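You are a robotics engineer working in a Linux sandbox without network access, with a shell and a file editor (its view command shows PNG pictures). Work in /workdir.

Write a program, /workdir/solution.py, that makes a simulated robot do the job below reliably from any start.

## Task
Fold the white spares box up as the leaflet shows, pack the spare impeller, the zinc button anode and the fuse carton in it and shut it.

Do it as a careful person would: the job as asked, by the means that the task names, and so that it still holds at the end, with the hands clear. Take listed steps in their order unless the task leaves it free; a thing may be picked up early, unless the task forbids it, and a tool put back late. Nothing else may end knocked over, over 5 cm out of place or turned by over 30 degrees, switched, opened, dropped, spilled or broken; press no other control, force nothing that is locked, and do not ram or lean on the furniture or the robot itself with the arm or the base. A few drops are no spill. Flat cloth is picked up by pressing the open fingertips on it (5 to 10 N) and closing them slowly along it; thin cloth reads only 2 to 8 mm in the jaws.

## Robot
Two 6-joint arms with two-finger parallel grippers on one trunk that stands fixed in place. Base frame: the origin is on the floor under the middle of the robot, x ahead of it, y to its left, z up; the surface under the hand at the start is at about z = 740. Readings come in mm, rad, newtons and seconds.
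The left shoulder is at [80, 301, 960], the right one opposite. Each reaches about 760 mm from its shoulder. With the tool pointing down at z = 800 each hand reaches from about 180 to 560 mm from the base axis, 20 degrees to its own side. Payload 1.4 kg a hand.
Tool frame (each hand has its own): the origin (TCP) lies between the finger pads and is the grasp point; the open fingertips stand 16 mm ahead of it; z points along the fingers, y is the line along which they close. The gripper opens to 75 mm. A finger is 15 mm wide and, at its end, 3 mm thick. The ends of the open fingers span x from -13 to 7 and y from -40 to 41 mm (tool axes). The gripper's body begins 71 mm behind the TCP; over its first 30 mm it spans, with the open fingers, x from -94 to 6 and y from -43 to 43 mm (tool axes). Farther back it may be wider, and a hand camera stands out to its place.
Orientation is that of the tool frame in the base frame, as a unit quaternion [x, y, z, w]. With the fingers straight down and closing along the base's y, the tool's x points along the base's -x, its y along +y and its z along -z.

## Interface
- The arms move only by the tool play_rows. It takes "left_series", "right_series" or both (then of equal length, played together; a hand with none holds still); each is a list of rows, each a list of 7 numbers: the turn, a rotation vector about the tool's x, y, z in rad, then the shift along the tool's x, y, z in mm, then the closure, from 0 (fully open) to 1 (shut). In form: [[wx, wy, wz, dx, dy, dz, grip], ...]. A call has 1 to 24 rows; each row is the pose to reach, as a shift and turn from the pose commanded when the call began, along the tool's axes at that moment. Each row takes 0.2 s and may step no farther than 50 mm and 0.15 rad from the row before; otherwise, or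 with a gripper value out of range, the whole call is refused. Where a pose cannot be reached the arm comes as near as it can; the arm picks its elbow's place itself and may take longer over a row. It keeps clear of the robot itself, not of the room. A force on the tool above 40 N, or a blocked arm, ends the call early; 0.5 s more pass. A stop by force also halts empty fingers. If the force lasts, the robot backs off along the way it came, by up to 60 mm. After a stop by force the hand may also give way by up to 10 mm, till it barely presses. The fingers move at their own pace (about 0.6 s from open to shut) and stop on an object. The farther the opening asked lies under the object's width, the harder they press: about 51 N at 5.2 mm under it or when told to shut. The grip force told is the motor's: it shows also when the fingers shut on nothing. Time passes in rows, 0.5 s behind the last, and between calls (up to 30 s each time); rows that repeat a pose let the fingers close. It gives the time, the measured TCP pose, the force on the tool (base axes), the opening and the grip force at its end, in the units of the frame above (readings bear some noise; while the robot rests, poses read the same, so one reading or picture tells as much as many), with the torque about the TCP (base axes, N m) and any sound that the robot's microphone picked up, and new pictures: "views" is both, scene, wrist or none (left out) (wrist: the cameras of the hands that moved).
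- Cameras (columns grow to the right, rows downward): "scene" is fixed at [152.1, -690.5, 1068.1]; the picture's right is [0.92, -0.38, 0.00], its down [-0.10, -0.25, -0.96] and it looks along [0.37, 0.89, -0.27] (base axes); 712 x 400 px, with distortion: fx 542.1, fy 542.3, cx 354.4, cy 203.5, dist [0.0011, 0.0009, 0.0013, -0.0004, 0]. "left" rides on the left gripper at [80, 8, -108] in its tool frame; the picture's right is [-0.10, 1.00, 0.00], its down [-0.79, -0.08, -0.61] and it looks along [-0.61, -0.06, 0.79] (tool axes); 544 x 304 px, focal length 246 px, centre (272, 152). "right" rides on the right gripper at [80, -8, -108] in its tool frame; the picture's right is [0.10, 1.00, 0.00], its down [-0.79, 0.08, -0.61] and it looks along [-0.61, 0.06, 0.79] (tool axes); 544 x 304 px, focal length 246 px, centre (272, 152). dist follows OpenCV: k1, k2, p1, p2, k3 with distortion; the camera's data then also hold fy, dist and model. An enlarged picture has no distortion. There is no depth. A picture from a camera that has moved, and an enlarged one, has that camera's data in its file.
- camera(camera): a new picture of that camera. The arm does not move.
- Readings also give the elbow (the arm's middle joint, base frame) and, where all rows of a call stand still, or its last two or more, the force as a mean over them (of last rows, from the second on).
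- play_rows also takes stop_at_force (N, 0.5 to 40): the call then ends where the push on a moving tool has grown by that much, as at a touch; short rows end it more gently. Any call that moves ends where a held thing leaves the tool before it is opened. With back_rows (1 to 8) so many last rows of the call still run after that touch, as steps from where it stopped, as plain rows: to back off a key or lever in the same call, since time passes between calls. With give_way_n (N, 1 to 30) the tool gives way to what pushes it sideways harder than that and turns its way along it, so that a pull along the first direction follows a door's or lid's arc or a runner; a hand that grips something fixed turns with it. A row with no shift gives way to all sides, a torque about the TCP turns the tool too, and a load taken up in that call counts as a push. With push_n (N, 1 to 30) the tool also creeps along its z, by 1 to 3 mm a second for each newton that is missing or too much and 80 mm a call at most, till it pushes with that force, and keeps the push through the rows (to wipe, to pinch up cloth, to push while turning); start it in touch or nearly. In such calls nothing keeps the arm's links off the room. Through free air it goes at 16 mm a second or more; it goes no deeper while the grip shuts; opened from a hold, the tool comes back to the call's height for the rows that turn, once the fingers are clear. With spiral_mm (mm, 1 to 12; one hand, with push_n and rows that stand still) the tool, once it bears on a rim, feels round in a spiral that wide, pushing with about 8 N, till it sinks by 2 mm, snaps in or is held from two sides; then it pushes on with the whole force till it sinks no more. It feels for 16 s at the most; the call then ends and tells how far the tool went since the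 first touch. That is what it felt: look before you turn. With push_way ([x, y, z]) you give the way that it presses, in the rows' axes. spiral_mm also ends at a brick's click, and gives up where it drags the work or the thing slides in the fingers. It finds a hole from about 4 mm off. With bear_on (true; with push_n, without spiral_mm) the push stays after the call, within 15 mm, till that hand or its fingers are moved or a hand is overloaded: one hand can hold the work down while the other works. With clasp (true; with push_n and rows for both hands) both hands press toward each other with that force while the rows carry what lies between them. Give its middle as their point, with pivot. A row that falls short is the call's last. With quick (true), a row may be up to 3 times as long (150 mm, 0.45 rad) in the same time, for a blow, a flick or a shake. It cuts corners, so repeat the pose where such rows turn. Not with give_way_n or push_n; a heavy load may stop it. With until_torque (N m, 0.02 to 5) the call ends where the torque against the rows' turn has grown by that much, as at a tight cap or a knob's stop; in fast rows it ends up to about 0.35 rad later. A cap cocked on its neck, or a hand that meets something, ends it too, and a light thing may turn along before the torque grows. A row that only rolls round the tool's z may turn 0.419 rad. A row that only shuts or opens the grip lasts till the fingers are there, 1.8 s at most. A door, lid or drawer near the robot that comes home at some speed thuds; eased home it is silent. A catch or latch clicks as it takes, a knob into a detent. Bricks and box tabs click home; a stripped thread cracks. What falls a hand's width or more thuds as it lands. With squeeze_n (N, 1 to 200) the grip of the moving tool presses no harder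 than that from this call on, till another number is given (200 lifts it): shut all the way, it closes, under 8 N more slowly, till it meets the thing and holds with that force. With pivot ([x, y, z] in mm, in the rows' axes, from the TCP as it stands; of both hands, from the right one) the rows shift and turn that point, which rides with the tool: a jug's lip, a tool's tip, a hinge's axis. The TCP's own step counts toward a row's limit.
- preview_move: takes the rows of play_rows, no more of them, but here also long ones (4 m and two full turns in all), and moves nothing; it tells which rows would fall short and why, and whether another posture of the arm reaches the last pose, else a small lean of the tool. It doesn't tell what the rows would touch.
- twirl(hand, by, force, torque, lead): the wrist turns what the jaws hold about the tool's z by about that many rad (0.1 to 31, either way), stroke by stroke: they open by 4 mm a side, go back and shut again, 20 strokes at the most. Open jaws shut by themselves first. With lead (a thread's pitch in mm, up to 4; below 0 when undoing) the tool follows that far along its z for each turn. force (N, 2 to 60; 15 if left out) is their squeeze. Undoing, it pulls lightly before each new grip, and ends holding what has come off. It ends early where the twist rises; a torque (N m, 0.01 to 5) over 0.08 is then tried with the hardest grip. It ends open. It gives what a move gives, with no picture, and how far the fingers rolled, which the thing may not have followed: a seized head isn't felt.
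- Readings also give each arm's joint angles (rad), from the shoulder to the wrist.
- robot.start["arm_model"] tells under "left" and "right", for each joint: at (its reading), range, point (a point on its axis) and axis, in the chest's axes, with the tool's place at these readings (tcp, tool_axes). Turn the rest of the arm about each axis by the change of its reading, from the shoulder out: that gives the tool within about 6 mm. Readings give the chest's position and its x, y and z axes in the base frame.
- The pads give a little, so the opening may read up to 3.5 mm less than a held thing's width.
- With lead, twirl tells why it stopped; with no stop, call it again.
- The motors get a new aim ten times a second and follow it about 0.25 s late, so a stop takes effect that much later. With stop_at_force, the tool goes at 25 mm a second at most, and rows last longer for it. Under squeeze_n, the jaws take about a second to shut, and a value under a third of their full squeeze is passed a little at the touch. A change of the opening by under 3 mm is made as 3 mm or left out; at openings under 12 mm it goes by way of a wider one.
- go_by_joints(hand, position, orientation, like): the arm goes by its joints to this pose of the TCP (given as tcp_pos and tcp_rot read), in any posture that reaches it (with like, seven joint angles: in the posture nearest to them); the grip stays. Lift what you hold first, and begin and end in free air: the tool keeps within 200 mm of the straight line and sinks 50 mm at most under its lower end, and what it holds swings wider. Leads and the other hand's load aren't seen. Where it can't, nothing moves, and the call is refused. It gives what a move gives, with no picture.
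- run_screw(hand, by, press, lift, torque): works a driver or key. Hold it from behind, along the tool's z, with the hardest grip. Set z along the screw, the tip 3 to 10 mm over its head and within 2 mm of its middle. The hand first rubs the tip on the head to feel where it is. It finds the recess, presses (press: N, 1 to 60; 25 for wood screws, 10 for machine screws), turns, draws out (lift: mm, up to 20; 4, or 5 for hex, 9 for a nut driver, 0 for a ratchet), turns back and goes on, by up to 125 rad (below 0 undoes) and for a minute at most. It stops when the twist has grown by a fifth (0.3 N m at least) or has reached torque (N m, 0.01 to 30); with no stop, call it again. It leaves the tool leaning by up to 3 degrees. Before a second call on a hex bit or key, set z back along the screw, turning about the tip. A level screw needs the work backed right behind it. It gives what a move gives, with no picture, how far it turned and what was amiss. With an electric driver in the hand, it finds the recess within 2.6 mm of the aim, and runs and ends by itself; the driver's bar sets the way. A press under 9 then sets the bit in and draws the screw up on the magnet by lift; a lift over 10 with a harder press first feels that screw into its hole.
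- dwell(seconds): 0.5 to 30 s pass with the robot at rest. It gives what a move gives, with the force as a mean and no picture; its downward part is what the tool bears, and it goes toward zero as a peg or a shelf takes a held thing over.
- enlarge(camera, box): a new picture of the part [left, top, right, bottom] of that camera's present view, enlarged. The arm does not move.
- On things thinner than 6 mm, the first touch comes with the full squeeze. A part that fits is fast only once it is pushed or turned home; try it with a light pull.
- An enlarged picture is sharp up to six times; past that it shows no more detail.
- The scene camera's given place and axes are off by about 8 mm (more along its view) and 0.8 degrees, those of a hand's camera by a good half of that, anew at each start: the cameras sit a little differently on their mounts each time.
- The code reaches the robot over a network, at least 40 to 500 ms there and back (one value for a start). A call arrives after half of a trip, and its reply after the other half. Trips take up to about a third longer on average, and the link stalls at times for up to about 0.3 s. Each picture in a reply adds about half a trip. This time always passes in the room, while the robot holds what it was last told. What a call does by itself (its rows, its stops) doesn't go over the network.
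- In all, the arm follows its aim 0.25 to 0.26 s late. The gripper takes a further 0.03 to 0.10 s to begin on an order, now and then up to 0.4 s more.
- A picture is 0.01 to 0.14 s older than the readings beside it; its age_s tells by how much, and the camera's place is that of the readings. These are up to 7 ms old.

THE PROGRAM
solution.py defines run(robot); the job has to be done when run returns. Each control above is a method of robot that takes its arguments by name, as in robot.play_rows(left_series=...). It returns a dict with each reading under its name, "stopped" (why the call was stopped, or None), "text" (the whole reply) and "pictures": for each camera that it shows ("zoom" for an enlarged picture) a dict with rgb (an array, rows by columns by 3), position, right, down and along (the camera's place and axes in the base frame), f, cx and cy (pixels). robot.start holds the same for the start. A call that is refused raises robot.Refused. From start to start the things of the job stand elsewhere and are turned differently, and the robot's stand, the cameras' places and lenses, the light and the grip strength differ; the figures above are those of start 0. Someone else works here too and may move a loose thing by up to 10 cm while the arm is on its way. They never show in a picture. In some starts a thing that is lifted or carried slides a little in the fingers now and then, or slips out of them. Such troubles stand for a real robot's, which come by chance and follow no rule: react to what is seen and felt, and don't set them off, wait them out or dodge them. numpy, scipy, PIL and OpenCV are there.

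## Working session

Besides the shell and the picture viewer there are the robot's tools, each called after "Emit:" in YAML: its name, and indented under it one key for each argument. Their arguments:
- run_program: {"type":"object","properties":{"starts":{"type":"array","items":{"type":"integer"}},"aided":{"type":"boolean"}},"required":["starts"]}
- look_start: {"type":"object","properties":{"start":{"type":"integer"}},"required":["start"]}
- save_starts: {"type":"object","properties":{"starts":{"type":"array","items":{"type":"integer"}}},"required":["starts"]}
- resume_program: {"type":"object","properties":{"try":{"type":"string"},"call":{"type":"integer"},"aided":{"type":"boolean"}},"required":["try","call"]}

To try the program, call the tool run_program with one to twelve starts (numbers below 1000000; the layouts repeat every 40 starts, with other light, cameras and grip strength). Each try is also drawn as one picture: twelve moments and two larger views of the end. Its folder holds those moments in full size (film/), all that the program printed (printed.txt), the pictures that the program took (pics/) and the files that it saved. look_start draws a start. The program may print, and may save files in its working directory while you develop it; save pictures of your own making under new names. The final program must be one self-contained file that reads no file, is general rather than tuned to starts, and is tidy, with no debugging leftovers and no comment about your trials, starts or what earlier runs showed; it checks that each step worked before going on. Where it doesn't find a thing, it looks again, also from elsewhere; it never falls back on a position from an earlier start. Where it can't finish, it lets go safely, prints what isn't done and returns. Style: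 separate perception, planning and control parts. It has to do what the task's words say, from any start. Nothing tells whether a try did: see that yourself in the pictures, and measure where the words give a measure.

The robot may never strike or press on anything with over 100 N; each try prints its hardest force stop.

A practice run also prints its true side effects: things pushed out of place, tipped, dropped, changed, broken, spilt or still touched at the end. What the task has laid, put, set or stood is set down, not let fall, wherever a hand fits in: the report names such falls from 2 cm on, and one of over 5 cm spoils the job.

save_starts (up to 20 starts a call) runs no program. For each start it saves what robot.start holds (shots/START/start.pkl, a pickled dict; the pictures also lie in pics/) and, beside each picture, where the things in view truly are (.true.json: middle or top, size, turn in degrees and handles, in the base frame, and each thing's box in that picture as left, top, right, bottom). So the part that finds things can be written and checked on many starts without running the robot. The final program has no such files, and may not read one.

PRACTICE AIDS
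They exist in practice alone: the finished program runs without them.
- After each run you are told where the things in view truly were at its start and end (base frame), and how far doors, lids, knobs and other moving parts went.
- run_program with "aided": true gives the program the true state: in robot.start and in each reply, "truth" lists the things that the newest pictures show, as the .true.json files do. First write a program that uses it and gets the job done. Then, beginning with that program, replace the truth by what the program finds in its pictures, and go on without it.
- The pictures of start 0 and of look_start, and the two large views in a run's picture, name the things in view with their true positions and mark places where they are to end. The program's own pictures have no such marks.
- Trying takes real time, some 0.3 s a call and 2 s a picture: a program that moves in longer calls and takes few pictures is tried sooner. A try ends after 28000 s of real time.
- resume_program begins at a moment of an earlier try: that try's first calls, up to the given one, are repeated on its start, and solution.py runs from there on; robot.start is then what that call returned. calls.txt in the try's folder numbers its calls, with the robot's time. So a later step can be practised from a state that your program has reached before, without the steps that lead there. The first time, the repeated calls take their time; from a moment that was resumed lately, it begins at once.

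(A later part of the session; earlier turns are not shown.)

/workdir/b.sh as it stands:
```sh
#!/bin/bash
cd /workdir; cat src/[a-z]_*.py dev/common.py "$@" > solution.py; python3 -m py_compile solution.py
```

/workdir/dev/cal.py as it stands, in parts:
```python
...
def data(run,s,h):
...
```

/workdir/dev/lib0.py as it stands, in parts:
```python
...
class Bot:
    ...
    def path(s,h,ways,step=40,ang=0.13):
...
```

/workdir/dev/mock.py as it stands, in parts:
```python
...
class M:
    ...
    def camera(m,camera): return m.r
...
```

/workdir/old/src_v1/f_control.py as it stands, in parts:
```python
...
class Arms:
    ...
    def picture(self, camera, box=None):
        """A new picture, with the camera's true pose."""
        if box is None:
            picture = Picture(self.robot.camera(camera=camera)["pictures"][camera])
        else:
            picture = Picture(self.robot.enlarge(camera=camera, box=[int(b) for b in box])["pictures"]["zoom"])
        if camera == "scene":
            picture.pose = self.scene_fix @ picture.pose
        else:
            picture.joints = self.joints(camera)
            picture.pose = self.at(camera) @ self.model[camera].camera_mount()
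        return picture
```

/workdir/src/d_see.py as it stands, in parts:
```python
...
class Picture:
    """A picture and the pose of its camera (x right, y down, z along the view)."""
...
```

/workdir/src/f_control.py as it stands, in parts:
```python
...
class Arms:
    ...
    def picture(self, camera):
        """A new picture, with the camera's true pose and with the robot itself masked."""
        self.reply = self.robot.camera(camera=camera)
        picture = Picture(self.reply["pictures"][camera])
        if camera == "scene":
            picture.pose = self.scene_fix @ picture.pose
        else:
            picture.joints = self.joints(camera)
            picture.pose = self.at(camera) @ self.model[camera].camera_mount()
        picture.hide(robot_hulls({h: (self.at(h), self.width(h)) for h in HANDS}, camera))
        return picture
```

```bash
cd /workdir && cat dev/e9.py dev/e10.py dev/e11.py dev/e12.py dev/e13.py dev/e14.py
```

```text
def rollover(j):
    F,L=j.front_hand,j.lid_hand; a=j.arms
    def S(vi,z,lean,down=0,inward=0,vo=None):
        w=60 if vo is None else vo-vi
        rot=j.tilt(-j.u,0,lean); tip=(0,-w/2*np.sign(rot[:,1]@j.v),16)
        return Aim(placed(rot,tip,j.spot(0,vi,z)),-down*Z-inward*j.v,closure(w))
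    P=lambda r,k,l,**kw: j.pad(1,r,k,l,width=60,finger=-1,**kw)
    a.move({F:[Aim(P(150,42,25),grip=closure(60)),P(130,27,25),P(100,33,25),P(100,55,25),P(102,75,25),S(72,102,25,0,2)]},10,squeeze_n=40)
    for k in ((55,97,20,2,2.5),(42,86,15,4,2),(34,73,10,5.5,1),(31,63,5,6,0,88),(31,55,5,7,0,86),(31,48,5,8,0,84),(33,40,5,8,0,82),(37,32,5,6,0,80),(45,24,5,4,0,79),(55,20,3,2,0,78),(64,18,0,0,0,78)):
        A=S(*k)
        a.move({F:[A,A]},5); j.note(k[:2],F)
    T=A.T
    a.move({F:[Aim(T,grip=SHUT)]*4}); j.note('squeeze',F)
    a.move({F:[Aim(T,grip=closure(30))]*4}); j.note('open',F)
def run(robot):
    j=resume(robot,'/workdir/runs/029_start35/sides.pkl'); F,L=j.front_hand,j.lid_hand; a=j.arms
    keep=Job.note; Job.note=lambda *a:None
    j.let_go_floor(L)
    j.hold_floor(L,115)
    step(j,'ear',j.fold_ear,'front',j.far)
    step(j,'ear',j.fold_ear,'front',-j.far)
    j.let_go_floor(L); j.park(L)
    j.hold_floor(F,115)
    step(j,'ear',j.fold_ear,'back',j.far)
    step(j,'ear',j.fold_ear,'back',-j.far)
    j.let_go_floor(F); j.park(F)
    j.hold_floor(L,58,41)
    step(j,'front',j.raise_front,save='up')
    Job.note=keep
    step(j,'over',lambda:rollover(j),save='over')
def run(robot):
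    j=resume(robot,'/workdir/runs/030_start35/over.pkl'); F,L=j.front_hand,j.lid_hand; a=j.arms
    a.move({L:[Aim(a.goal(L),-20*Z)]})
    j.touching=('inner','front','top')
    def over():
        S=lambda vi,z,vo=78,push=NO_PUSH:Aim(placed(j.tilt(-j.u),TIP,j.spot(0,(vi+vo)/2,z)),push,closure(vo-vi))
        a.move({F:[S(38,22),S(38,13)]},5,squeeze_n=200); j.note('low',F)
        a.move({F:[S(50,13)]*3},5); j.note('50',F)
        T=S(64,12).T
        a.move({F:[Aim(T,grip=SHUT)]*6}); j.note('squeeze',F); print(a.reply['left_gripper_force'])
        for f in(5,10,15):
            a.move({F:[Aim(T,f*Z)]*3}); j.note(f,F)
        a.move({F:[Aim(a.at(F),grip=closure(30))]*4}); j.note('open',F)
    step(j,'over',over,save='over')
def grasp(centre,azimuth,pitch):
    camera=np.array([cosd(azimuth),sind(azimuth),0]); rot=turn(np.cross(Z,camera),pitch)@axes(-Z,camera)
    T=placed(rot,(-3,0,8),centre+12*Z)
    return shifted(T,(centre[2]+4-carry(T,FINGER)[:,2].min())*Z)
def run(robot):
    j=resume(robot,'/workdir/runs/041_start35/flap.pkl'); F,L=j.front_hand,j.lid_hand; a=j.arms
    T=a.goal(F); a.move({F:[T,Aim(T,grip=closure(30)),T,T,shifted(T,70*Z)]},15); j.park(F); j.park(L); j.look()
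    W=j.t.W
    items={'fuse carton':(422,-425,141),'spare impeller':(314,360,0),'zinc button anode':(443,371,0)}
    for name,h,w,u,sq in(('fuse carton','right',45,0,12),('spare impeller','left',51,55,20),('zinc button anode','left',48,-55,30)):
        x,y,yaw=items[name]; c=carry(W,[x,y,740]); yaw+=yaw_of(W)
        az=yaw if name=='fuse carton' else 180
        p=0 if name=='fuse carton' else 18 if u>0 else 6
        G=grasp(c,az,p); P=grasp(j.spot(u,-5,CARD),-90 if name=='fuse carton' else 180,p)
        print(name,a.model[h].joints_for(G)[1],a.model[h].joints_for(P)[1],{k:round(v) for k,v in j.clearances(h,P,w+12,panel_poses(j.place,j.angles)).items() if v<5})
        j.reach(h,shifted(G,60*Z),OPEN); None; a.move({h:[shifted(G,25*Z)]}); a.settle(h); a.move({h:[G,G]},10); None
        a.move({h:[Aim(G,grip=SHUT)]*2},squeeze_n=sq); a.move({h:[G]*3}); print(st(a,h),a.reply[h+'_gripper_force'])
        a.move({h:[shifted(G,100*Z)]*3},20); print(st(a,h)); None
        a.move({h:[shifted(G,170*Z)]}); j.travel(h,a.model[h].joints_for(shifted(P,160*Z))[0]); a.move({h:[shifted(P,70*Z)]*2}); a.settle(h); None
        a.move({h:[shifted(P,15*Z),shifted(P,3*Z),Aim(P,-2*Z),Aim(P,-2*Z)]},10); print(st(a,h))
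        a.move({h:[Aim(P,grip=closure(w+12)),P,P,shifted(P,100*Z)]},15); None; j.park(h); j.look(); print(j.t,[t['centre'] for t in a.robot.truth if t['name']==name])
    dump(a,'packed',B=j.place,W=j.t.W,ang=j.angles)
def on_lid(j,back,lid,s,lean,force=0.0,off=0.0,ahead=0.0):
    P=j.panel('lid',back=back,lid=lid); rot=j.tilt(-j.u,0,-lean)
    tip=(0,(OPENING/2+1.5)*np.sign(rot[:,1]@j.v),16)
    return Aim(placed(rot,tip,carry(P,(0,HALF_Y+WALL+s,-1-off))),force*P[:3,2]+ahead*j.v,OPEN)
def on_flap(j,lid,flap,r=28,force=0.0,off=0.0):
    P=j.panel('flap',back=90,lid=lid,flap=flap)
    return Aim(placed(j.tilt(j.v,0,38),(-6,0,16),carry(P,(0,HALF_Y+WALL+LID+r,-off))),force*P[:3,2],SHUT)
def run(robot):
    j=resume(robot,'/workdir/runs/043_start35/packed.pkl'); F,L=j.front_hand,j.lid_hand; a=j.arms
    j.angles.update(back=23,lid=16)
    step(j,'hold',j.hold_front)
    j.angles.update(back=23,lid=16)
    def p1():
        j.touching=('lid','front','top','inner')
        A=on_lid(j,23,16,126,48,off=14); j.reach(L,A.T,OPEN); both(j,'start')
        a.move({L:[on_lid(j,b,l,s,48,1.5) for b,l,s in((30,16,126),(45,17,126),(60,18,126),(75,19,126),(90,20,124))]},10); both(j,'up')
        j.angles.update(back=90,lid=20)
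        T=a.goal(F); a.move({F:[T,Aim(T,grip=closure(26)),T,T,shifted(T,45*Z),shifted(T,60*Z+45*j.v)]},12)
        j.travel(F,a.model[F].joints_for(shifted(on_flap(j,68,74).T,35*j.v+15*Z))[0],SHUT); both(j,'free')
    step(j,'p1',p1,save='p1')
    def p2():
        for l,s,lean in((35,100,45),(50,78,40),(60,64,36),(68,58,35)):
            a.move({L:[on_lid(j,90,l,s,lean,255/s)]},6); both(j,l)
        j.angles.update(back=90,lid=68)
    step(j,'p2',p2,save='p2')
    def p3():
        j.touching=('lid','flap','back','top','inner')
        a.move({F:[on_flap(j,68,74,off=6)]},8)
        for l,k,f in((68,85,6),(68,97,7),(68,108,8),(72,106,8),(76,103,8)):
            A=on_flap(j,l,k,force=f)
            a.move({F:[A,A],L:[on_lid(j,90,l,58,35,4.4,ahead=f)]},4); both(j,(l,k))
        T=a.goal(F); a.move({F:[Aim(shifted(T,8*j.v+6*Z)),shifted(T,25*j.v+30*Z)],L:[on_lid(j,90,77,58,35,5,ahead=2)]},6); both(j,'off')
    step(j,'p3',p3,save='p3')
    def p4():
        T=placed(j.tilt(j.v,0,25),(6,0,16),j.spot(0,50,56))
        a.move({F:[shifted(T,50*Z+10*j.v),shifted(T,36*Z),Aim(shifted(T,15*Z),-5*Z),Aim(T,-6*Z),Aim(T,-12*Z)]},6); both(j,'pressed')
        a.move({L:[shifted(a.goal(L),30*Z-30*j.v)]},10); both(j,'L off')
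        a.robot.dwell(seconds=15)
        a.move({F:[T,shifted(T,50*Z)]},5); both(j,'F off')
        a.robot.dwell(seconds=25); both(j,'later')
    step(j,'p4',p4,save='p4')
def on_lid(j,back,lid,s,lean,force=0.0,off=0.0,ahead=0.0):
    P=j.panel('lid',back=back,lid=lid); rot=j.tilt(-j.u,0,-lean)
    tip=(0,(OPENING/2+1.5)*np.sign(rot[:,1]@j.v),16)
    return Aim(placed(rot,tip,carry(P,(0,HALF_Y+WALL+s,-1-off))),force*P[:3,2]+ahead*j.v,OPEN)
def on_flap(j,lid,flap,r=28,force=0.0,off=0.0):
    P=j.panel('flap',back=90,lid=lid,flap=flap)
    return Aim(placed(j.tilt(j.v,0,38),(-6,0,16),carry(P,(0,HALF_Y+WALL+LID+r,-off))),force*P[:3,2],SHUT)
def run(robot):
    j=resume(robot,'/workdir/runs/044_start35/p2.pkl'); F,L=j.front_hand,j.lid_hand; a=j.arms
    def p3():
        j.touching=('lid','flap','back','top','inner')
        a.settle(F)
        a.move({F:[on_flap(j,66,74,33,off=8)],L:[on_lid(j,90,68,62,31,5.5,ahead=1)]},8); both(j,'near')
        for l,k,r,f,fl in((67,90,33,2.5,5),(67,104,33,3.5,5),(72,103,30,4,6),(77,101,24,4.5,7),(81,98,16,4.5,8)):
            A=on_flap(j,l,k,r,force=f)
            a.move({F:[A,A],L:[on_lid(j,90,l,62,31,fl,ahead=2)]},4); both(j,(l,k))
        T=a.goal(F); a.move({F:[Aim(shifted(T,8*j.v+6*Z)),shifted(T,25*j.v+30*Z)]},6); both(j,'off')
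        for l,fl in((86,9),(90,11)):
            a.move({L:[on_lid(j,90,l,62,31,fl,ahead=2)]},4); both(j,l)
    step(j,'p3',p3,save='p3')
    def p4():
        T=placed(j.tilt(j.v,0,25),(6,0,16),j.spot(0,50,56))
        a.move({F:[shifted(T,50*Z+10*j.v),shifted(T,16*Z),Aim(T,-6*Z),Aim(T,-10*Z)]},6); both(j,'pressed')
        a.move({L:[shifted(a.goal(L),30*Z-30*j.v)]},10); both(j,'L off')
        a.robot.dwell(seconds=15)
        a.move({F:[T,shifted(T,50*Z)]},5); both(j,'F off')
        a.robot.dwell(seconds=25); both(j,'later')
    step(j,'p4',p4,save='p4')
def run(robot):
    j=resume(robot,'/workdir/runs/007_start35/cal.pkl'); F,L=j.front_hand,j.lid_hand; a=j.arms
    j.touching=tuple(PANELS)
    for name,lean,w,N in(('open',0,75,3),('open',0,75,8),('shut',0,0,8),('shut25',25,0,8),('shut-30',-30,0,8)):
        rot=j.tilt(-j.u,-lean)
        T=placed(rot,(0,0,16),j.spot(0,-60,3)); T=shifted(T,(743-carry(T,FINGER)[:,2].min())*Z)
        j.reach(L,shifted(T,10*Z),closure(w)); a.settle(L)
        a.move({L:[T,Aim(T,-N*Z)]},5); fine(j,name+str(N),L,())
        for d in(15,30,45):
            a.move({L:[Aim(shifted(T,d*j.v),-N*Z+0.3*N*j.v)]*2},5); fine(j,d,L,())
        T=a.at(L); a.move({L:[T,shifted(T,40*Z)]},10); j.look()
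```

```bash
cd /workdir && cat dev/lib.py dev/mock.py dev/feas.py dev/e6.py
```

```text
import sys,pickle,json,glob,os,numpy as np,cv2
_G={'__name__':'sol'}; exec(compile(''.join(open(f).read() for f in sorted(glob.glob('/workdir/src/[a-z]_*.py'))),'src','exec'),_G); globals().update({k:v for k,v in _G.items() if not k.startswith('__')})
np.set_printoptions(precision=2,suppress=True,linewidth=200)
def start(s): return pickle.load(open(f'/workdir/shots/{s}/start.pkl','rb'))
def things(s):
    T={}
    for f in glob.glob(f'/workdir/shots/{s}/pics/*.true.json'):
        for t in json.load(open(f))['things']: T[t['name'].replace('white spares box','').strip()]=t
    return T
def loadpic(f):
    c=json.load(open(f.replace('.png','.json'))); c['rgb']=cv2.imread(f)[:,:,::-1]; return Picture(c)
"""kinematic dry run: python3 dev/mock.py START"""
import sys,pickle,os,json,numpy as np
os.makedirs('/tmp/mock',exist_ok=True); os.chdir('/tmp/mock')
G={'__name__':'sol'}; exec(compile(open('/workdir/solution.py').read(),'solution.py','exec'),G)
s=int(sys.argv[1]); start=pickle.load(open(f'/workdir/shots/{s}/start.pkl','rb'))
start['truth']=json.load(open(f'/workdir/shots/{s}/pics/000_scene.true.json'))['things']
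class Refused(Exception): pass
class M:
    Refused=Refused
    def __init__(m): m.start=start; m.r=dict(start); m.aim={h:G['forward'](h,G['joints_read'](h,start)) for h in G['HANDS']}
    def put(m,h,T):
        q,room=G['solve_arm'](h,T); sg=G['SIDE'][h]; m.aim[h]=T
        m.r[h+'_joint angles']=[-sg*q[0],q[1],0,q[2],q[3],np.pi/2+sg*q[4],-sg*q[5]]; return room,q
    def play_rows(m,**k):
        m.r=dict(m.r,stopped=None,text='')
        for h in G['HANDS']:
            rows=k.get(h+'_series')
            if rows:
                A=m.aim[h]; prev=A; assert len(rows)<=24; worst=(9,)
                for r in rows:
                    T=A@G['pose'](G['spin'](r[:3]),r[3:6]); d,a=G['gap'](prev,T); prev=T
                    if d>50 or a>8.59: print('MOCK step too long',h,d,a)
                    room,q=m.put(h,T); worst=min(worst,(room,list(q.round(2))))
                if worst[0]<0: print('MOCK limit',h,worst)
                m.r[h+'_grip_width']=75*(1-rows[-1][6])
        return m.r
    def camera(m,camera): return m.r
    def enlarge(m,camera,box): return dict(m.r,pictures={'zoom':start['pictures'][camera]})
    def dwell(m,seconds): return m.r
robot=M()
if 'restore' in G:
    old=G['restore']
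    def restore(r,path):
        a,ex=old(r,path)
        for h in G['HANDS']: robot.put(h,G['forward'](h,a.told[h]))
        a.reply=robot.r; return a,ex
    G['restore']=restore
G['run'](robot)
import sys; sys.path.insert(0,'/workdir/dev')
from lib import *
import lib
G=lib._G
class Rec:
    def __init__(s): s.ways=[]; s.model={h:ArmModel(h,start(35)) for h in HANDS}; s.robot=s; s.last={}
    def dwell(s,**k): pass
    def move(s,ways,*a,**k):
        for h,w in ways.items():
            for A in w:
                T=A.T if isinstance(A,Aim) else A; s.ways.append((h,T)); s.last[h]=T
    def goal(s,h): return s.last[h]
class J(Job):
    def note(s,*a): pass
    def reach(s,h,T,grip,by=25): s.arms.move({h:[backed(T,by),T]})
R=Rec()
def score(x0,y0,yaw,f,ang={}):
    R.ways=[]; j=J(R,on_table(x0,y0,yaw),ang); f(j); room=9; beam=999; far=0
    for h,T in R.ways:
        q,r=solve_arm(h,T); room=min(room,r); p=carry(T,np.vstack(hand_points(40))); c,rad=arm_balls(h,T)
        beam=min(beam,box_distance(p,*BEAM).min(),(box_distance(c,*BEAM)-rad).min()); far=max(far,(p[:,0]-.577*(p[:,2]-740)).max()-x0)
    return room*100,beam,far
S={'side+':88,'side-':88}
steps={'hold35':(lambda j:j.hold_floor(j.lid_hand,35),{}),'far side':(lambda j:j.raise_side(j.far),{}),'near side':(lambda j:j.raise_side(-j.far),{}),'pressF':(lambda j:j.press_side(j.far),S),'pressN':(lambda j:j.press_side(-j.far),S),
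'fearF':(lambda j:j.fold_ear('front',j.far),S),'fearN':(lambda j:j.fold_ear('front',-j.far),S),'bearF':(lambda j:j.fold_ear('back',j.far),S),'bearN':(lambda j:j.fold_ear('back',-j.far),S),
'front':(lambda j:j.raise_front(),S),'holdfront':(lambda j:j.hold_front(),S),'lid':(lambda j:j.raise_lid(),S)}
if __name__=='__main__':
  for n,(f,ang) in steps.items():
    print(n,'far extent',round(score(360,50,180,f,ang)[2]))
    for x0 in(325,345,375,405,440): print('   ',x0,'  '.join('%4.0f/%3.0f'%score(x0,y0,180,f,ang)[:2] for y0 in(-60,0,60,120,180,240)))
def front(j):
    F,L=j.front_hand,j.lid_hand; a=j.arms
    j.touching=('inner','front','top')
    step(j,'pry',j.pry,F,1,111.5,7,270)
    def up():
        a.move({F:[Aim(j.pad(1,r,k,l),-2*j.v) for r,k,l in((100,45,18),(95,55,20),(92,65,20),(92,75,20),(92,88,20))]},6); j.note('88',F)
        a.robot.dwell(seconds=10)
        a.move({F:[j.pad(1,95,k,20) for k in(75,60,48)]+[shifted(j.pad(1,95,45,20),50*Z)]},10)
    step(j,'up',up,save='up')
def run(robot):
    j=resume(robot,'/workdir/runs/007_start35/cal.pkl'); F,L=j.front_hand,j.lid_hand
    step(j,'hold',j.hold_floor,L,35,35,22)
    step(j,'side',j.raise_side,j.far)
    step(j,'side',j.raise_side,-j.far,save='sides')
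    j.let_go_floor(L)
    step(j,"hold",j.hold_floor,L,115)
    step(j,'ear',j.fold_ear,'front',j.far)
    step(j,'ear',j.fold_ear,'front',-j.far,save='fears')
    j.let_go_floor(L); j.park(L)
    step(j,'hold',j.hold_floor,F,115)
    step(j,'ear',j.fold_ear,'back',j.far)
    step(j,'ear',j.fold_ear,'back',-j.far,save='ears')
    j.let_go_floor(F); j.park(F)
    step(j,'hold',j.hold_floor,L,58,41)
    front(j)
```

```bash
cd /workdir && python3 - <<'E'
p='src/f_control.py'; s=open(p).read()
s=s.replace('''        self.reply = self.robot.camera(camera=camera)
        picture = Picture(self.reply["pictures"][camera])
''','''        picture = Picture(self.robot.camera(camera=camera)["pictures"][camera])
''')
open(p,'w').write(s)
E
./b.sh dev/e15.py && ls runs | tail -15
```

```text
042_start35
043_start35
044_start35
045_start35
046_start35
047_start0
047_start14
047_start16
047_start21
047_start23
047_start24
047_start28
047_start29
047_start7
047_start8
```

Emit:
run_program:
  starts: [0]
  aided: true

```text
start 0: the program ran to its end; ended at 116 s after 63 calls; force stops 0; side effects: none; picture: runs/048_start0/film.png
truly, at the start (base frame, mm): white spares box middle [339.0, 159.0, 741.0], turned -164.0 degrees; spare impeller middle [280.0, 553.0, 751.0], turned 15.0 degrees; white spares box inside top [339.0, 157.0, 743.0], turned -164.0 degrees; zinc button anode middle [557.0, 515.0, 750.0], turned -74.0 degrees; fuse carton middle [620.0, -159.0, 750.0], turned 25.0 degrees; white spares box right back ear middle [249.0, 26.0, 741.0], turned to 0.0 degrees (shut 90.0, open 0.0); white spares box right lid wing middle [287.0, -69.0, 741.0], turned to 0.0 degrees (shut 90.0, open 0.0); white spares box back wall middle [367.0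, 60.0, 741.0], turned to -0.0 degrees (shut 90.0, open 0.0); white spares box right side middle [220.0, 125.0, 741.0], turned to 0.0 degrees (shut 90.0, open 0.0); white spares box lid middle [394.0, -35.0, 741.0], turned to 0.0 degrees (shut 90.0, open 0.0); white spares box inner wall middle [294.0, 315.0, 741.0], turned to -0.0 degrees (shut 90.0, open 0.0); white spares box wall top middle [302.0, 287.0, 741.0], turned to -0.0 degrees (shut 90.0, open 0.0); white spares box front wall middle [310.0, 258.0, 741.0], turned to -0.0 degrees (shut 90.0, open 0.0); white spares box lid flap middle [420.0, -124.0, 741.0], turned to 0.0 degrees (shut 90.0, open 0.0); white spares box right front ear middle [192.0, 223.0, 741.0], turned to -0.0 degrees (shut 90.0, open 0.0); white spares box left front ear middle [429.0, 291.0, 741.0], turned to -0.0 degrees (shut 90.0, open 0.0)
truly, at the end (base frame, mm): white spares box middle [339.0, 159.0, 741.0], turned -164.0 degrees; spare impeller middle [280.0, 553.0, 751.0], turned 15.0 degrees; white spares box inside top [339.0, 157.0, 743.0], turned -164.0 degrees; zinc button anode middle [557.0, 515.0, 750.0], turned -74.0 degrees; fuse carton middle [620.0, -159.0, 750.0], turned 25.0 degrees; white spares box inner wall middle [294.0, 315.0, 741.0], turned to -0.0 degrees (shut 90.0, open 0.0); white spares box wall top middle [302.0, 287.0, 741.0], turned to -0.0 degrees (shut 90.0, open 0.0); white spares box front wall middle [310.0, 258.0, 741.0], turned to -0.0 degrees (shut 90.0, open 0.0); white spares box right front ear middle [192.0, 223.0, 741.0], turned to -0.0 degrees (shut 90.0, open 0.0); white spares box left front ear middle [429.0, 291.0, 741.0], turned to -0.0 degrees (shut 90.0, open 0.0)
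truly, parts that move: white spares box right back ear turns from 90 (shut) to 0 (open) degrees: 0 at the start, 0 to 0 on the way, 0 at the end; white spares box right lid wing turns from 90 (shut) to 0 (open) degrees: 0 at the start, 0 to 0 on the way, 0 at the end; white spares box back wall turns from 90 (shut) to 0 (open) degrees: -0 at the start, -0 to -0 on the way, -0 at the end; white spares box right side turns from 90 (shut) to 0 (open) degrees: 0 at the start, 0 to 0 on the way, 0 at the end; white spares box lid turns from 90 (shut) to 0 (open) degrees: 0 at the start, 0 to 0 on the way, 0 at the end; white spares box inner wall turns from 90 (shut) to 0 (open) degrees: -0 at the start, -0 to -0 on the way, -0 at the end; white spares box wall top turns from 90 (shut) to 0 (open) degrees: -0 at the start, -0 to -0 on the way, -0 at the end; white spares box front wall turns from 90 (shut) to 0 (open) degrees: -0 at the start, -0 to -0 on the way, -0 at the end
[346.8 166.  740. ] -164.0 [339.0, 159.0, 741.0] -164.0
[10.1  3. ][4.  1.2][5.3 1. ][1.1 0.3][0.8 0.2][0.6 0.3][0.9 0.3][0.8 0.3][2.5 0.2][1.2 0.2]left 0.66 True
[12.7  2.1][0.9 0.4][3.8 0.2][3.6 0.4][5.8 0.5][0.9 0.4][2.3 0.5][1.8 0.4][1.  0.4][1.  0.2]right 0.81 True
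```

Emit:
run_program:
  starts: [7,14,21,24,28,29,8]
  aided: true

```text
start 7: the program ran to its end; ended at 96 s after 60 calls; force stops 0; side effects: none; picture: runs/049_start7/film.png
truly, at the start (base frame, mm): white spares box middle [331.0, 147.0, 741.0], turned 172.0 degrees; spare impeller middle [236.0, 454.0, 751.0], turned -159.0 degrees; white spares box inside top [330.0, 145.0, 743.0], turned 172.0 degrees; zinc button anode middle [420.0, 381.0, 750.0], turned -71.0 degrees; fuse carton middle [283.0, -278.0, 750.0], turned -17.0 degrees; white spares box back wall middle [316.0, 44.0, 741.0], turned to -0.0 degrees (shut 90.0, open 0.0); white spares box lid middle [303.0, -53.0, 741.0], turned to 0.0 degrees (shut 90.0, open 0.0); white spares box right lid wing middle [191.0, -40.0, 741.0], turned to 0.0 degrees (shut 90.0, open 0.0); white spares box right back ear middle [195.0, 62.0, 741.0], turned to 0.0 degrees (shut 90.0, open 0.0); white spares box lid flap middle [290.0, -145.0, 741.0], turned to 0.0 degrees (shut 90.0, open 0.0); white spares box right front ear middle [223.0, 265.0, 741.0], turned to -0.0 degrees (shut 90.0, open 0.0); white spares box left lid wing middle [414.0, -71.0, 741.0], turned to 0.0 degrees (shut 90.0, open 0.0); white spares box wall top middle [349.0, 279.0, 741.0], turned to -0.0 degrees (shut 90.0, open 0.0); white spares box front wall middle [345.0, 249.0, 741.0], turned to -0.0 degrees (shut 90.0, open 0.0); white spares box inner wall middle [353.0, 308.0, 741.0], turned to -0.0 degrees (shut 90.0, open 0.0); white spares box left back ear middle [438.0, 28.0, 741.0], turned to 0.0 degrees (shut 90.0, open 0.0)
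truly, at the end (base frame, mm): white spares box middle [331.0, 147.0, 741.0], turned 172.0 degrees; spare impeller middle [236.0, 454.0, 751.0], turned -159.0 degrees; white spares box inside top [330.0, 145.0, 743.0], turned 172.0 degrees; zinc button anode middle [420.0, 381.0, 750.0], turned -71.0 degrees; fuse carton middle [283.0, -278.0, 750.0], turned -17.0 degrees; white spares box right front ear middle [223.0, 265.0, 741.0], turned to -0.0 degrees (shut 90.0, open 0.0); white spares box inner wall middle [353.0, 308.0, 741.0], turned to -0.0 degrees (shut 90.0, open 0.0); white spares box wall top middle [349.0, 279.0, 741.0], turned to -0.0 degrees (shut 90.0, open 0.0); white spares box front wall middle [345.0, 249.0, 741.0], turned to -0.0 degrees (shut 90.0, open 0.0); white spares box right side middle [209.0, 164.0, 741.0], turned to 0.0 degrees (shut 90.0, open 0.0)
truly, parts that move: white spares box back wall turns from 90 (shut) to 0 (open) degrees: -0 at the start, -0 to -0 on the way, -0 at the end; white spares box lid turns from 90 (shut) to 0 (open) degrees: 0 at the start, 0 to 0 on the way, 0 at the end; white spares box right lid wing turns from 90 (shut) to 0 (open) degrees: 0 at the start, 0 to 0 on the way, 0 at the end; white spares box right back ear turns from 90 (shut) to 0 (open) degrees: 0 at the start, 0 to 0 on the way, 0 at the end; white spares box lid flap turns from 90 (shut) to 0 (open) degrees: 0 at the start, 0 to 0 on the way, 0 at the end; white spares box right front ear turns from 90 (shut) to 0 (open) degrees: -0 at the start, -0 to -0 on the way, -0 at the end; white spares box left lid wing turns from 90 (shut) to 0 (open) degrees: 0 at the start, 0 to 0 on the way, 0 at the end; white spares box wall top turns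 from 90 (shut) to 0 (open) degrees: -0 at the start, -0 to -0 on the way, -0 at the end
[322.1 160.1 740. ] 171.7 [331.0, 147.0, 741.0] 172.0
[18.3  1.4][14.8  0.9][1.2 0.5][3.3 1.1][1.  0.2][1.9 0.6][3.6 0.4][1.  0.1][0.5 0.4][1.8 0.2]left 0.62 True
[21.2  3.2][5.3 1.2][1.7 0.4][2.6 0.6][3.3 0.3][3.4 0.5][1.2 0.6][0.9 0.5][2.  0.6][0.8 0.4]right 0.81 True

start 14: the program ran to its end; ended at 97 s after 60 calls; force stops 0; side effects: none; picture: runs/049_start14/film.png
truly, at the start (base frame, mm): white spares box middle [296.0, 214.0, 741.0], turned 172.0 degrees; spare impeller middle [250.0, 466.0, 751.0], turned -64.0 degrees; white spares box inside top [296.0, 213.0, 743.0], turned 172.0 degrees; zinc button anode middle [430.0, 540.0, 750.0], turned 163.0 degrees; fuse carton middle [349.0, -258.0, 750.0], turned -70.0 degrees; white spares box lid middle [267.0, 15.0, 741.0], turned to 0.0 degrees (shut 90.0, open 0.0); white spares box inner wall middle [320.0, 375.0, 741.0], turned to -0.0 degrees (shut 90.0, open 0.0); white spares box wall top middle [316.0, 346.0, 741.0], turned to -0.0 degrees (shut 90.0, open 0.0); white spares box front wall middle [311.0, 317.0, 741.0], turned to -0.0 degrees (shut 90.0, open 0.0); white spares box back wall middle [281.0, 112.0, 741.0], turned to -0.0 degrees (shut 90.0, open 0.0); white spares box lid flap middle [253.0, -77.0, 741.0], turned to 0.0 degrees (shut 90.0, open 0.0); white spares box right front ear middle [190.0, 334.0, 741.0], turned to -0.0 degrees (shut 90.0, open 0.0); white spares box left lid wing middle [378.0, -4.0, 741.0], turned to 0.0 degrees (shut 90.0, open 0.0); white spares box right lid wing middle [156.0, 28.0, 741.0], turned to 0.0 degrees (shut 90.0, open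 0.0); white spares box left back ear middle [403.0, 95.0, 741.0], turned to 0.0 degrees (shut 90.0, open 0.0); white spares box right back ear middle [160.0, 131.0, 741.0], turned to 0.0 degrees (shut 90.0, open 0.0)
truly, at the end (base frame, mm): white spares box middle [296.0, 214.0, 741.0], turned 172.0 degrees; spare impeller middle [250.0, 466.0, 751.0], turned -64.0 degrees; white spares box inside top [296.0, 213.0, 743.0], turned 172.0 degrees; zinc button anode middle [430.0, 540.0, 750.0], turned 163.0 degrees; fuse carton middle [349.0, -258.0, 750.0], turned -70.0 degrees; white spares box inner wall middle [320.0, 375.0, 741.0], turned to -0.0 degrees (shut 90.0, open 0.0); white spares box right front ear middle [190.0, 334.0, 741.0], turned to -0.0 degrees (shut 90.0, open 0.0); white spares box wall top middle [316.0, 346.0, 741.0], turned to -0.0 degrees (shut 90.0, open 0.0); white spares box front wall middle [311.0, 317.0, 741.0], turned to -0.0 degrees (shut 90.0, open 0.0); white spares box right side middle [175.0, 232.0, 741.0], turned to 0.0 degrees (shut 90.0, open 0.0); white spares box left front ear middle [433.0, 298.0, 741.0], turned to -0.0 degrees (shut 90.0, open 0.0)
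truly, parts that move: white spares box lid turns from 90 (shut) to 0 (open) degrees: 0 at the start, 0 to 0 on the way, 0 at the end; white spares box inner wall turns from 90 (shut) to 0 (open) degrees: -0 at the start, -0 to -0 on the way, -0 at the end; white spares box wall top turns from 90 (shut) to 0 (open) degrees: -0 at the start, -0 to -0 on the way, -0 at the end; white spares box front wall turns from 90 (shut) to 0 (open) degrees: -0 at the start, -0 to -0 on the way, -0 at the end; white spares box back wall turns from 90 (shut) to 0 (open) degrees: -0 at the start, -0 to -0 on the way, -0 at the end; white spares box lid flap turns from 90 (shut) to 0 (open) degrees: 0 at the start, 0 to 0 on the way, 0 at the end; white spares box right front ear turns from 90 (shut) to 0 (open) degrees: -0 at the start, -0 to -0 on the way, -0 at the end; white spares box left lid wing turns from 90 (shut) to 0 (open) degrees: 0 at the start, 0 to 0 on the way, 0 at the end
[287.4 229.2 740. ] 171.4 [296.0, 214.0, 741.0] 172.0
[28.3  8.3][2.9 0.5][6.3 0.8][5.  0.4][0.9 0.3][2.9 0.5][2.6 0.2][2.5 0.4][1.4 0.2][1.9 0.4]left 0.58 True
[7.  2.2][4.4 0.7][4.4 0.7][4.7 0.4][2.5 0.1][2.4 0.3][1.9 0.3][1.1 0.4][1.2 0.2][1.2 0.3]right 0.69 True

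start 21: the program ran to its end; ended at 110 s after 62 calls; force stops 0; side effects: none; picture: runs/049_start21/film.png
truly, at the start (base frame, mm): white spares box middle [504.0, 66.0, 741.0], turned 32.0 degrees; spare impeller middle [639.0, 418.0, 751.0], turned -24.0 degrees; white spares box inside top [503.0, 68.0, 743.0], turned 32.0 degrees; zinc button anode middle [415.0, 491.0, 750.0], turned -110.0 degrees; fuse carton middle [616.0, -345.0, 750.0], turned 159.0 degrees; white spares box lid flap middle [347.0, 315.0, 741.0], turned to 0.0 degrees (shut 90.0, open 0.0); white spares box left lid wing middle [300.0, 179.0, 741.0], turned to 0.0 degrees (shut 90.0, open 0.0); white spares box lid middle [396.0, 236.0, 741.0], turned to -0.0 degrees (shut 90.0, open 0.0); white spares box left side middle [400.0, 0.0, 741.0], turned to 0.0 degrees (shut 90.0, open 0.0); white spares box left back ear middle [345.0, 87.0, 741.0], turned to 0.0 degrees (shut 90.0, open 0.0); white spares box back wall middle [449.0, 154.0, 741.0], turned to -0.0 degrees (shut 90.0, open 0.0); white spares box right lid wing middle [490.0, 299.0, 741.0], turned to 0.0 degrees (shut 90.0, open 0.0); white spares box left front ear middle [455.0, -86.0, 741.0], turned to -0.0 degrees (shut 90.0, open 0.0); white spares box right back ear middle [553.0, 219.0, 741.0], turned to 0.0 degrees (shut 90.0, open 0.0); white spares box front wall middle [559.0, -21.0, 741.0], turned to -0.0 degrees (shut 90.0, open 0.0); white spares box wall top middle [575.0, -46.0, 741.0], turned to -0.0 degrees (shut 90.0, open 0.0)
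truly, at the end (base frame, mm): white spares box middle [504.0, 66.0, 741.0], turned 32.0 degrees; spare impeller middle [639.0, 418.0, 751.0], turned -24.0 degrees; white spares box inside top [503.0, 68.0, 743.0], turned 32.0 degrees; zinc button anode middle [415.0, 491.0, 750.0], turned -110.0 degrees; fuse carton middle [616.0, -345.0, 750.0], turned 159.0 degrees; white spares box lid flap middle [347.0, 315.0, 741.0], turned to 0.0 degrees (shut 90.0, open 0.0); white spares box lid middle [396.0, 236.0, 741.0], turned to -0.0 degrees (shut 90.0, open 0.0); white spares box left lid wing middle [300.0, 179.0, 741.0], turned to 0.0 degrees (shut 90.0, open 0.0)
truly, parts that move: white spares box lid flap turns from 90 (shut) to 0 (open) degrees: 0 at the start, 0 to 0 on the way, 0 at the end; white spares box left lid wing turns from 90 (shut) to 0 (open) degrees: 0 at the start, 0 to 0 on the way, 0 at the end; white spares box lid turns from 90 (shut) to 0 (open) degrees: -0 at the start, -0 to -0 on the way, -0 at the end; white spares box left side turns from 90 (shut) to 0 (open) degrees: 0 at the start, 0 to 0 on the way, 0 at the end; white spares box left back ear turns from 90 (shut) to 0 (open) degrees: 0 at the start, 0 to 0 on the way, 0 at the end; white spares box back wall turns from 90 (shut) to 0 (open) degrees: -0 at the start, -0 to -0 on the way, -0 at the end; white spares box right lid wing turns from 90 (shut) to 0 (open) degrees: 0 at the start, 0 to 0 on the way, 0 at the end; white spares box left front ear turns from 90 (shut) to 0 (open) degrees: -0 at the start, -0 to -0 on the way, -0 at the end
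[503.2  66.6 740. ] 31.7 [504.0, 66.0, 741.0] 32.0
--[9.2 1.7][5.2 1.1][4.7 0.2][1.5 0.3][4.1 0.7][1.4 0.2][1.3 0.4][0.6 0.2][2.3 0.2]left 0.64 True
[3.8 1.5][4.3 0.7][5.2 1.3][2.4 0.3][2.9 0.5][3.1 0.5][2.  0.4][1.1 0.2][2.6 0.2][1.1 0.1]right 0.78 True

start 24: the program ran to its end; ended at 140 s after 62 calls; force stops 0; side effects: none; picture: runs/049_start24/film.png
truly, at the start (base frame, mm): white spares box middle [506.0, 249.0, 741.0], turned 159.0 degrees; spare impeller middle [529.0, 576.0, 751.0], turned 9.0 degrees; white spares box inside top [506.0, 248.0, 743.0], turned 159.0 degrees; zinc button anode middle [667.0, 449.0, 750.0], turned 61.0 degrees; fuse carton middle [597.0, -87.0, 750.0], turned -154.0 degrees; white spares box right lid wing middle [327.0, 99.0, 741.0], turned to 0.0 degrees (shut 90.0, open 0.0); white spares box right side middle [392.0, 294.0, 741.0], turned to 0.0 degrees (shut 90.0, open 0.0); white spares box lid flap middle [399.0, -25.0, 741.0], turned to 0.0 degrees (shut 90.0, open 0.0); white spares box right front ear middle [429.0, 389.0, 741.0], turned to -0.0 degrees (shut 90.0, open 0.0); white spares box lid middle [433.0, 62.0, 741.0], turned to 0.0 degrees (shut 90.0, open 0.0); white spares box right back ear middle [354.0, 198.0, 741.0], turned to 0.0 degrees (shut 90.0, open 0.0); white spares box back wall middle [469.0, 153.0, 741.0], turned to -0.0 degrees (shut 90.0, open 0.0); white spares box front wall middle [544.0, 345.0, 741.0], turned to -0.0 degrees (shut 90.0, open 0.0); white spares box wall top middle [555.0, 373.0, 741.0], turned to -0.0 degrees (shut 90.0, open 0.0); white spares box left lid wing middle [536.0, 18.0, 741.0], turned to 0.0 degrees (shut 90.0, open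 0.0); white spares box inner wall middle [565.0, 401.0, 741.0], turned to -0.0 degrees (shut 90.0, open 0.0)
truly, at the end (base frame, mm): white spares box middle [506.0, 249.0, 741.0], turned 159.0 degrees; spare impeller middle [529.0, 576.0, 751.0], turned 9.0 degrees; white spares box inside top [506.0, 248.0, 743.0], turned 159.0 degrees; zinc button anode middle [667.0, 449.0, 750.0], turned 61.0 degrees; fuse carton middle [597.0, -87.0, 750.0], turned -154.0 degrees; white spares box right front ear middle [429.0, 389.0, 741.0], turned to -0.0 degrees (shut 90.0, open 0.0); white spares box right side middle [392.0, 294.0, 741.0], turned to 0.0 degrees (shut 90.0, open 0.0); white spares box right back ear middle [354.0, 198.0, 741.0], turned to 0.0 degrees (shut 90.0, open 0.0)
truly, parts that move: white spares box right lid wing turns from 90 (shut) to 0 (open) degrees: 0 at the start, 0 to 0 on the way, 0 at the end; white spares box right side turns from 90 (shut) to 0 (open) degrees: 0 at the start, 0 to 0 on the way, 0 at the end; white spares box lid flap turns from 90 (shut) to 0 (open) degrees: 0 at the start, 0 to 0 on the way, 0 at the end; white spares box right front ear turns from 90 (shut) to 0 (open) degrees: -0 at the start, -0 to -0 on the way, -0 at the end; white spares box lid turns from 90 (shut) to 0 (open) degrees: 0 at the start, 0 to 0 on the way, 0 at the end; white spares box right back ear turns from 90 (shut) to 0 (open) degrees: 0 at the start, 0 to 0 on the way, 0 at the end; white spares box back wall turns from 90 (shut) to 0 (open) degrees: -0 at the start, -0 to -0 on the way, -0 at the end; white spares box front wall turns from 90 (shut) to 0 (open) degrees: -0 at the start, -0 to -0 on the way, -0 at the end
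[504.2 239.1 740. ] 158.8 [506.0, 249.0, 741.0] 159.0
[15.5  2.7][7.5 0.7][3.4 0.4][3.1 0.2][1.7 0.2][2.8 1.2][1.3 0.3][1.2 0.2][1.5 0.3][1.3 0.2]left 0.72 True
[15.8  1.4][2.9 0.6][4.5 0.5][5.2 1.2][0.8 0.2][1.8 0.5][2.3 0.4][2.  0.2][2.  0.3][1.4 0.3]right 0.59 True

start 28: the program ran to its end; ended at 107 s after 61 calls; force stops 0; side effects: none; picture: runs/049_start28/film.png
truly, at the start (base frame, mm): white spares box middle [290.0, 12.0, 741.0], turned -158.0 degrees; spare impeller middle [341.0, 291.0, 751.0], turned -137.0 degrees; white spares box inside top [291.0, 10.0, 743.0], turned -158.0 degrees; fuse carton middle [307.0, -373.0, 750.0], turned 71.0 degrees; white spares box wall top middle [240.0, 135.0, 741.0], turned to -0.0 degrees (shut 90.0, open 0.0); white spares box front wall middle [251.0, 107.0, 741.0], turned to -0.0 degrees (shut 90.0, open 0.0); white spares box left front ear middle [365.0, 153.0, 741.0], turned to -0.0 degrees (shut 90.0, open 0.0); white spares box inner wall middle [229.0, 162.0, 741.0], turned to -0.0 degrees (shut 90.0, open 0.0); white spares box back wall middle [329.0, -84.0, 741.0], turned to -0.0 degrees (shut 90.0, open 0.0); white spares box lid middle [367.0, -174.0, 741.0], turned to 0.0 degrees (shut 90.0, open 0.0); white spares box right back ear middle [215.0, -130.0, 741.0], turned to 0.0 degrees (shut 90.0, open 0.0); white spares box left side middle [404.0, 59.0, 741.0], turned to 0.0 degrees (shut 90.0, open 0.0); white spares box right lid wing middle [264.0, -220.0, 741.0], turned to 0.0 degrees (shut 90.0, open 0.0); white spares box left back ear middle [443.0, -36.0, 741.0], turned to 0.0 degrees (shut 90.0, open 0.0); white spares box left lid wing middle [472.0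, -135.0, 741.0], turned to 0.0 degrees (shut 90.0, open 0.0); white spares box right side middle [176.0, -35.0, 741.0], turned to 0.0 degrees (shut 90.0, open 0.0)
truly, at the end (base frame, mm): white spares box middle [290.0, 12.0, 741.0], turned -158.0 degrees; spare impeller middle [341.0, 291.0, 751.0], turned -137.0 degrees; white spares box inside top [291.0, 10.0, 743.0], turned -158.0 degrees; zinc button anode middle [251.0, 301.0, 750.0], turned 129.0 degrees; fuse carton middle [307.0, -373.0, 750.0], turned 71.0 degrees; white spares box right lid wing middle [264.0, -220.0, 741.0], turned to 0.0 degrees (shut 90.0, open 0.0); white spares box lid flap middle [402.0, -261.0, 741.0], turned to 0.0 degrees (shut 90.0, open 0.0); white spares box inner wall middle [229.0, 162.0, 741.0], turned to -0.0 degrees (shut 90.0, open 0.0)
truly, parts that move: white spares box wall top turns from 90 (shut) to 0 (open) degrees: -0 at the start, -0 to -0 on the way, -0 at the end; white spares box front wall turns from 90 (shut) to 0 (open) degrees: -0 at the start, -0 to -0 on the way, -0 at the end; white spares box left front ear turns from 90 (shut) to 0 (open) degrees: -0 at the start, -0 to -0 on the way, -0 at the end; white spares box inner wall turns from 90 (shut) to 0 (open) degrees: -0 at the start, -0 to -0 on the way, -0 at the end; white spares box back wall turns from 90 (shut) to 0 (open) degrees: -0 at the start, -0 to -0 on the way, -0 at the end; white spares box lid turns from 90 (shut) to 0 (open) degrees: 0 at the start, 0 to 0 on the way, 0 at the end; white spares box right back ear turns from 90 (shut) to 0 (open) degrees: 0 at the start, 0 to 0 on the way, 0 at the end; white spares box left side turns from 90 (shut) to 0 (open) degrees: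 0 at the start, 0 to 0 on the way, 0 at the end
[294.4   8.5 740. ] -158.2 [290.0, 12.0, 741.0] -158.0
[12.8  2.4][4.1 0.8][3.8 0.3][1.1 0.3][3.5 0.5][1.6 0.3][2.8 0.1][2.4 0.3][2.  0.4][2.1 0.3]left 0.67 True
[5.6 0.8][17.7  2.8][9.5 0.7][5.6 1.3][1.5 0.4][1.3 0.5][3.9 0.6][1.3 0.3][3.9 0.8][1.3 0.2]right 1.0 True

start 29: the program ran to its end; ended at 142 s after 64 calls; force stops 0; side effects: none; picture: runs/049_start29/film.png
truly, at the start (base frame, mm): white spares box middle [294.0, -216.0, 741.0], turned -55.0 degrees; spare impeller middle [310.0, 36.0, 751.0], turned -51.0 degrees; white spares box inside top [295.0, -215.0, 743.0], turned -55.0 degrees; zinc button anode middle [572.0, -13.0, 750.0], turned -95.0 degrees; white spares box left back ear middle [307.0, -56.0, 741.0], turned to 0.0 degrees (shut 90.0, open 0.0); white spares box left side middle [223.0, -115.0, 741.0], turned to 0.0 degrees (shut 90.0, open 0.0); white spares box left lid wing middle [396.0, -6.0, 741.0], turned to 0.0 degrees (shut 90.0, open 0.0); white spares box right front ear middle [281.0, -375.0, 741.0], turned to -0.0 degrees (shut 90.0, open 0.0); white spares box wall top middle [185.0, -293.0, 741.0], turned to -0.0 degrees (shut 90.0, open 0.0); white spares box front wall middle [210.0, -275.0, 741.0], turned to -0.0 degrees (shut 90.0, open 0.0); white spares box inner wall middle [161.0, -309.0, 741.0], turned to -0.0 degrees (shut 90.0, open 0.0); white spares box back wall middle [378.0, -156.0, 741.0], turned to -0.0 degrees (shut 90.0, open 0.0); white spares box right side middle [365.0, -316.0, 741.0], turned to 0.0 degrees (shut 90.0, open 0.0); white spares box left front ear middle [139.0, -174.0, 741.0], turned to -0.0 degrees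 (shut 90.0, open 0.0); white spares box lid middle [459.0, -100.0, 741.0], turned to 0.0 degrees (shut 90.0, open 0.0); white spares box right back ear middle [449.0, -257.0, 741.0], turned to 0.0 degrees (shut 90.0, open 0.0)
truly, at the end (base frame, mm): white spares box middle [294.0, -216.0, 741.0], turned -55.0 degrees; spare impeller middle [310.0, 36.0, 751.0], turned -51.0 degrees; white spares box inside top [295.0, -215.0, 743.0], turned -55.0 degrees; zinc button anode middle [572.0, -13.0, 750.0], turned -95.0 degrees; white spares box right front ear middle [281.0, -375.0, 741.0], turned to -0.0 degrees (shut 90.0, open 0.0); white spares box inner wall middle [161.0, -309.0, 741.0], turned to -0.0 degrees (shut 90.0, open 0.0); white spares box wall top middle [185.0, -293.0, 741.0], turned to -0.0 degrees (shut 90.0, open 0.0); white spares box front wall middle [210.0, -275.0, 741.0], turned to -0.0 degrees (shut 90.0, open 0.0); white spares box right side middle [365.0, -316.0, 741.0], turned to 0.0 degrees (shut 90.0, open 0.0); white spares box right back ear middle [449.0, -257.0, 741.0], turned to 0.0 degrees (shut 90.0, open 0.0); white spares box left front ear middle [139.0, -174.0, 741.0], turned to -0.0 degrees (shut 90.0, open 0.0)
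truly, parts that move: white spares box left back ear turns from 90 (shut) to 0 (open) degrees: 0 at the start, 0 to 0 on the way, 0 at the end; white spares box left side turns from 90 (shut) to 0 (open) degrees: 0 at the start, 0 to 0 on the way, 0 at the end; white spares box left lid wing turns from 90 (shut) to 0 (open) degrees: 0 at the start, 0 to 0 on the way, 0 at the end; white spares box right front ear turns from 90 (shut) to 0 (open) degrees: -0 at the start, -0 to -0 on the way, -0 at the end; white spares box wall top turns from 90 (shut) to 0 (open) degrees: -0 at the start, -0 to -0 on the way, -0 at the end; white spares box front wall turns from 90 (shut) to 0 (open) degrees: -0 at the start, -0 to -0 on the way, -0 at the end; white spares box inner wall turns from 90 (shut) to 0 (open) degrees: -0 at the start, -0 to -0 on the way, -0 at the end; white spares box back wall turns from 90 (shut) to 0 (open) degrees: -0 at the start, -0 to -0 on the way, -0 at the end
[ 311.9 -213.6  740. ] -53.6 [294.0, -216.0, 741.0] -55.0
[12.9  2.4][3.9 0.4][3.9 0.9][1.8 0.9][1.2 0.7][2.4 0.3][0.9 0.4][1.  0.3][1.6 0.2][0.3 0. ]left 0.62 True
[22.8  2.1][6.3 0.6][4.4 0.5][1.8 1. ][1.7 0.3][1.7 0.4][1.1 0.2][1.4 0.4][1.3 0.3][3.6 0.3]right 0.47 True

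start 8: the program ran to its end; ended at 114 s after 61 calls; force stops 0; side effects: none; picture: runs/049_start8/film.png
truly, at the start (base frame, mm): white spares box middle [462.0, -68.0, 741.0], turned 49.0 degrees; spare impeller middle [495.0, 400.0, 751.0], turned 98.0 degrees; white spares box inside top [460.0, -67.0, 743.0], turned 49.0 degrees; zinc button anode middle [499.0, 273.0, 750.0], turned -99.0 degrees; fuse carton middle [568.0, -474.0, 750.0], turned 176.0 degrees; white spares box lid middle [309.0, 64.0, 741.0], turned to -0.0 degrees (shut 90.0, open 0.0); white spares box lid flap middle [239.0, 125.0, 741.0], turned to 0.0 degrees (shut 90.0, open 0.0); white spares box right lid wing middle [380.0, 151.0, 741.0], turned to 0.0 degrees (shut 90.0, open 0.0); white spares box left back ear middle [304.0, -94.0, 741.0], turned to 0.0 degrees (shut 90.0, open 0.0); white spares box back wall middle [383.0, -1.0, 741.0], turned to 0.0 degrees (shut 90.0, open 0.0); white spares box right back ear middle [465.0, 92.0, 741.0], turned to 0.0 degrees (shut 90.0, open 0.0); white spares box left side middle [381.0, -161.0, 741.0], turned to 0.0 degrees (shut 90.0, open 0.0); white spares box left lid wing middle [233.0, -19.0, 741.0], turned to 0.0 degrees (shut 90.0, open 0.0); white spares box left front ear middle [459.0, -228.0, 741.0], turned to -0.0 degrees (shut 90.0, open 0.0); white spares box right side middle [542.0, 25.0, 741.0], turned to 0.0 degrees (shut 90.0, open 0.0); white spares box front wall middle [540.0, -136.0, 741.0], turned to -0.0 degrees (shut 90.0, open 0.0)
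truly, at the end (base frame, mm): white spares box middle [462.0, -68.0, 741.0], turned 49.0 degrees; spare impeller middle [495.0, 400.0, 751.0], turned 98.0 degrees; white spares box inside top [460.0, -67.0, 743.0], turned 49.0 degrees; zinc button anode middle [499.0, 273.0, 750.0], turned -99.0 degrees; fuse carton middle [568.0, -474.0, 750.0], turned 176.0 degrees
truly, parts that move: white spares box lid turns from 90 (shut) to 0 (open) degrees: -0 at the start, -0 to -0 on the way, -0 at the end; white spares box lid flap turns from 90 (shut) to 0 (open) degrees: 0 at the start, 0 to 0 on the way, 0 at the end; white spares box right lid wing turns from 90 (shut) to 0 (open) degrees: 0 at the start, 0 to 0 on the way, 0 at the end; white spares box left back ear turns from 90 (shut) to 0 (open) degrees: 0 at the start, 0 to 0 on the way, 0 at the end; white spares box back wall turns from 90 (shut) to 0 (open) degrees: 0 at the start, 0 to 0 on the way, 0 at the end; white spares box right back ear turns from 90 (shut) to 0 (open) degrees: 0 at the start, 0 to 0 on the way, 0 at the end; white spares box left side turns from 90 (shut) to 0 (open) degrees: 0 at the start, 0 to 0 on the way, 0 at the end; white spares box left lid wing turns from 90 (shut) to 0 (open) degrees: 0 at the start, 0 to 0 on the way, 0 at the end
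[455.8 -73.7 740. ] 48.4 [462.0, -68.0, 741.0] 49.0
[19.5  3.9][11.1  1.7][7.1 0.5][3.5 0.5][2.7 0.4][0.6 0.3][1.9 0.2][1.9 0.1][2.2 0.5][1.2 0.4]left 0.65 True
[15.   2.6][1.6 0.8][5.5 0.5][2.2 0.5][1.5 0.5][1.2 0.3][2.5 0.7][3.5 0.4][2.2 0.2][3.3 0.5]right 0.84 True
```

```bash
cd /workdir; cat > dev/sv.py <<'E'
import sys; sys.path.insert(0,'/workdir/dev')
from lib import *
RUNS={0:'048_start0',**{s:f'049_start{s}' for s in(7,8,14,21,24,28,29)}}
def mk(d):
    p=Picture.__new__(Picture); p.__dict__.update(d); return p
def load(s): return pickle.load(open(f'/workdir/runs/{RUNS[s]}/data.pkl','rb'))
if __name__=='__main__':
    rows=[]
    for s in map(int,sys.argv[1:]):
        D=load(s); ims=[cv2.resize(D['scene']['rgb'],(544,304))]
        for h,d in D['survey']:
            im=d['rgb'].copy(); c=cv2.findContours(d['hidden'],cv2.RETR_LIST,cv2.CHAIN_APPROX_SIMPLE)[0]; cv2.drawContours(im,c,-1,(255,0,0),1); ims.append(im)
        ims+= [np.zeros_like(ims[0])]*(9-len(ims))
        rows+=[np.hstack(ims[i:i+3]) for i in(0,3,6)]
    cv2.imwrite('/workdir/tmp.png',np.vstack(rows)[:,:,::-1])
E
python3 dev/sv.py 29
```

```text
(no output)
```

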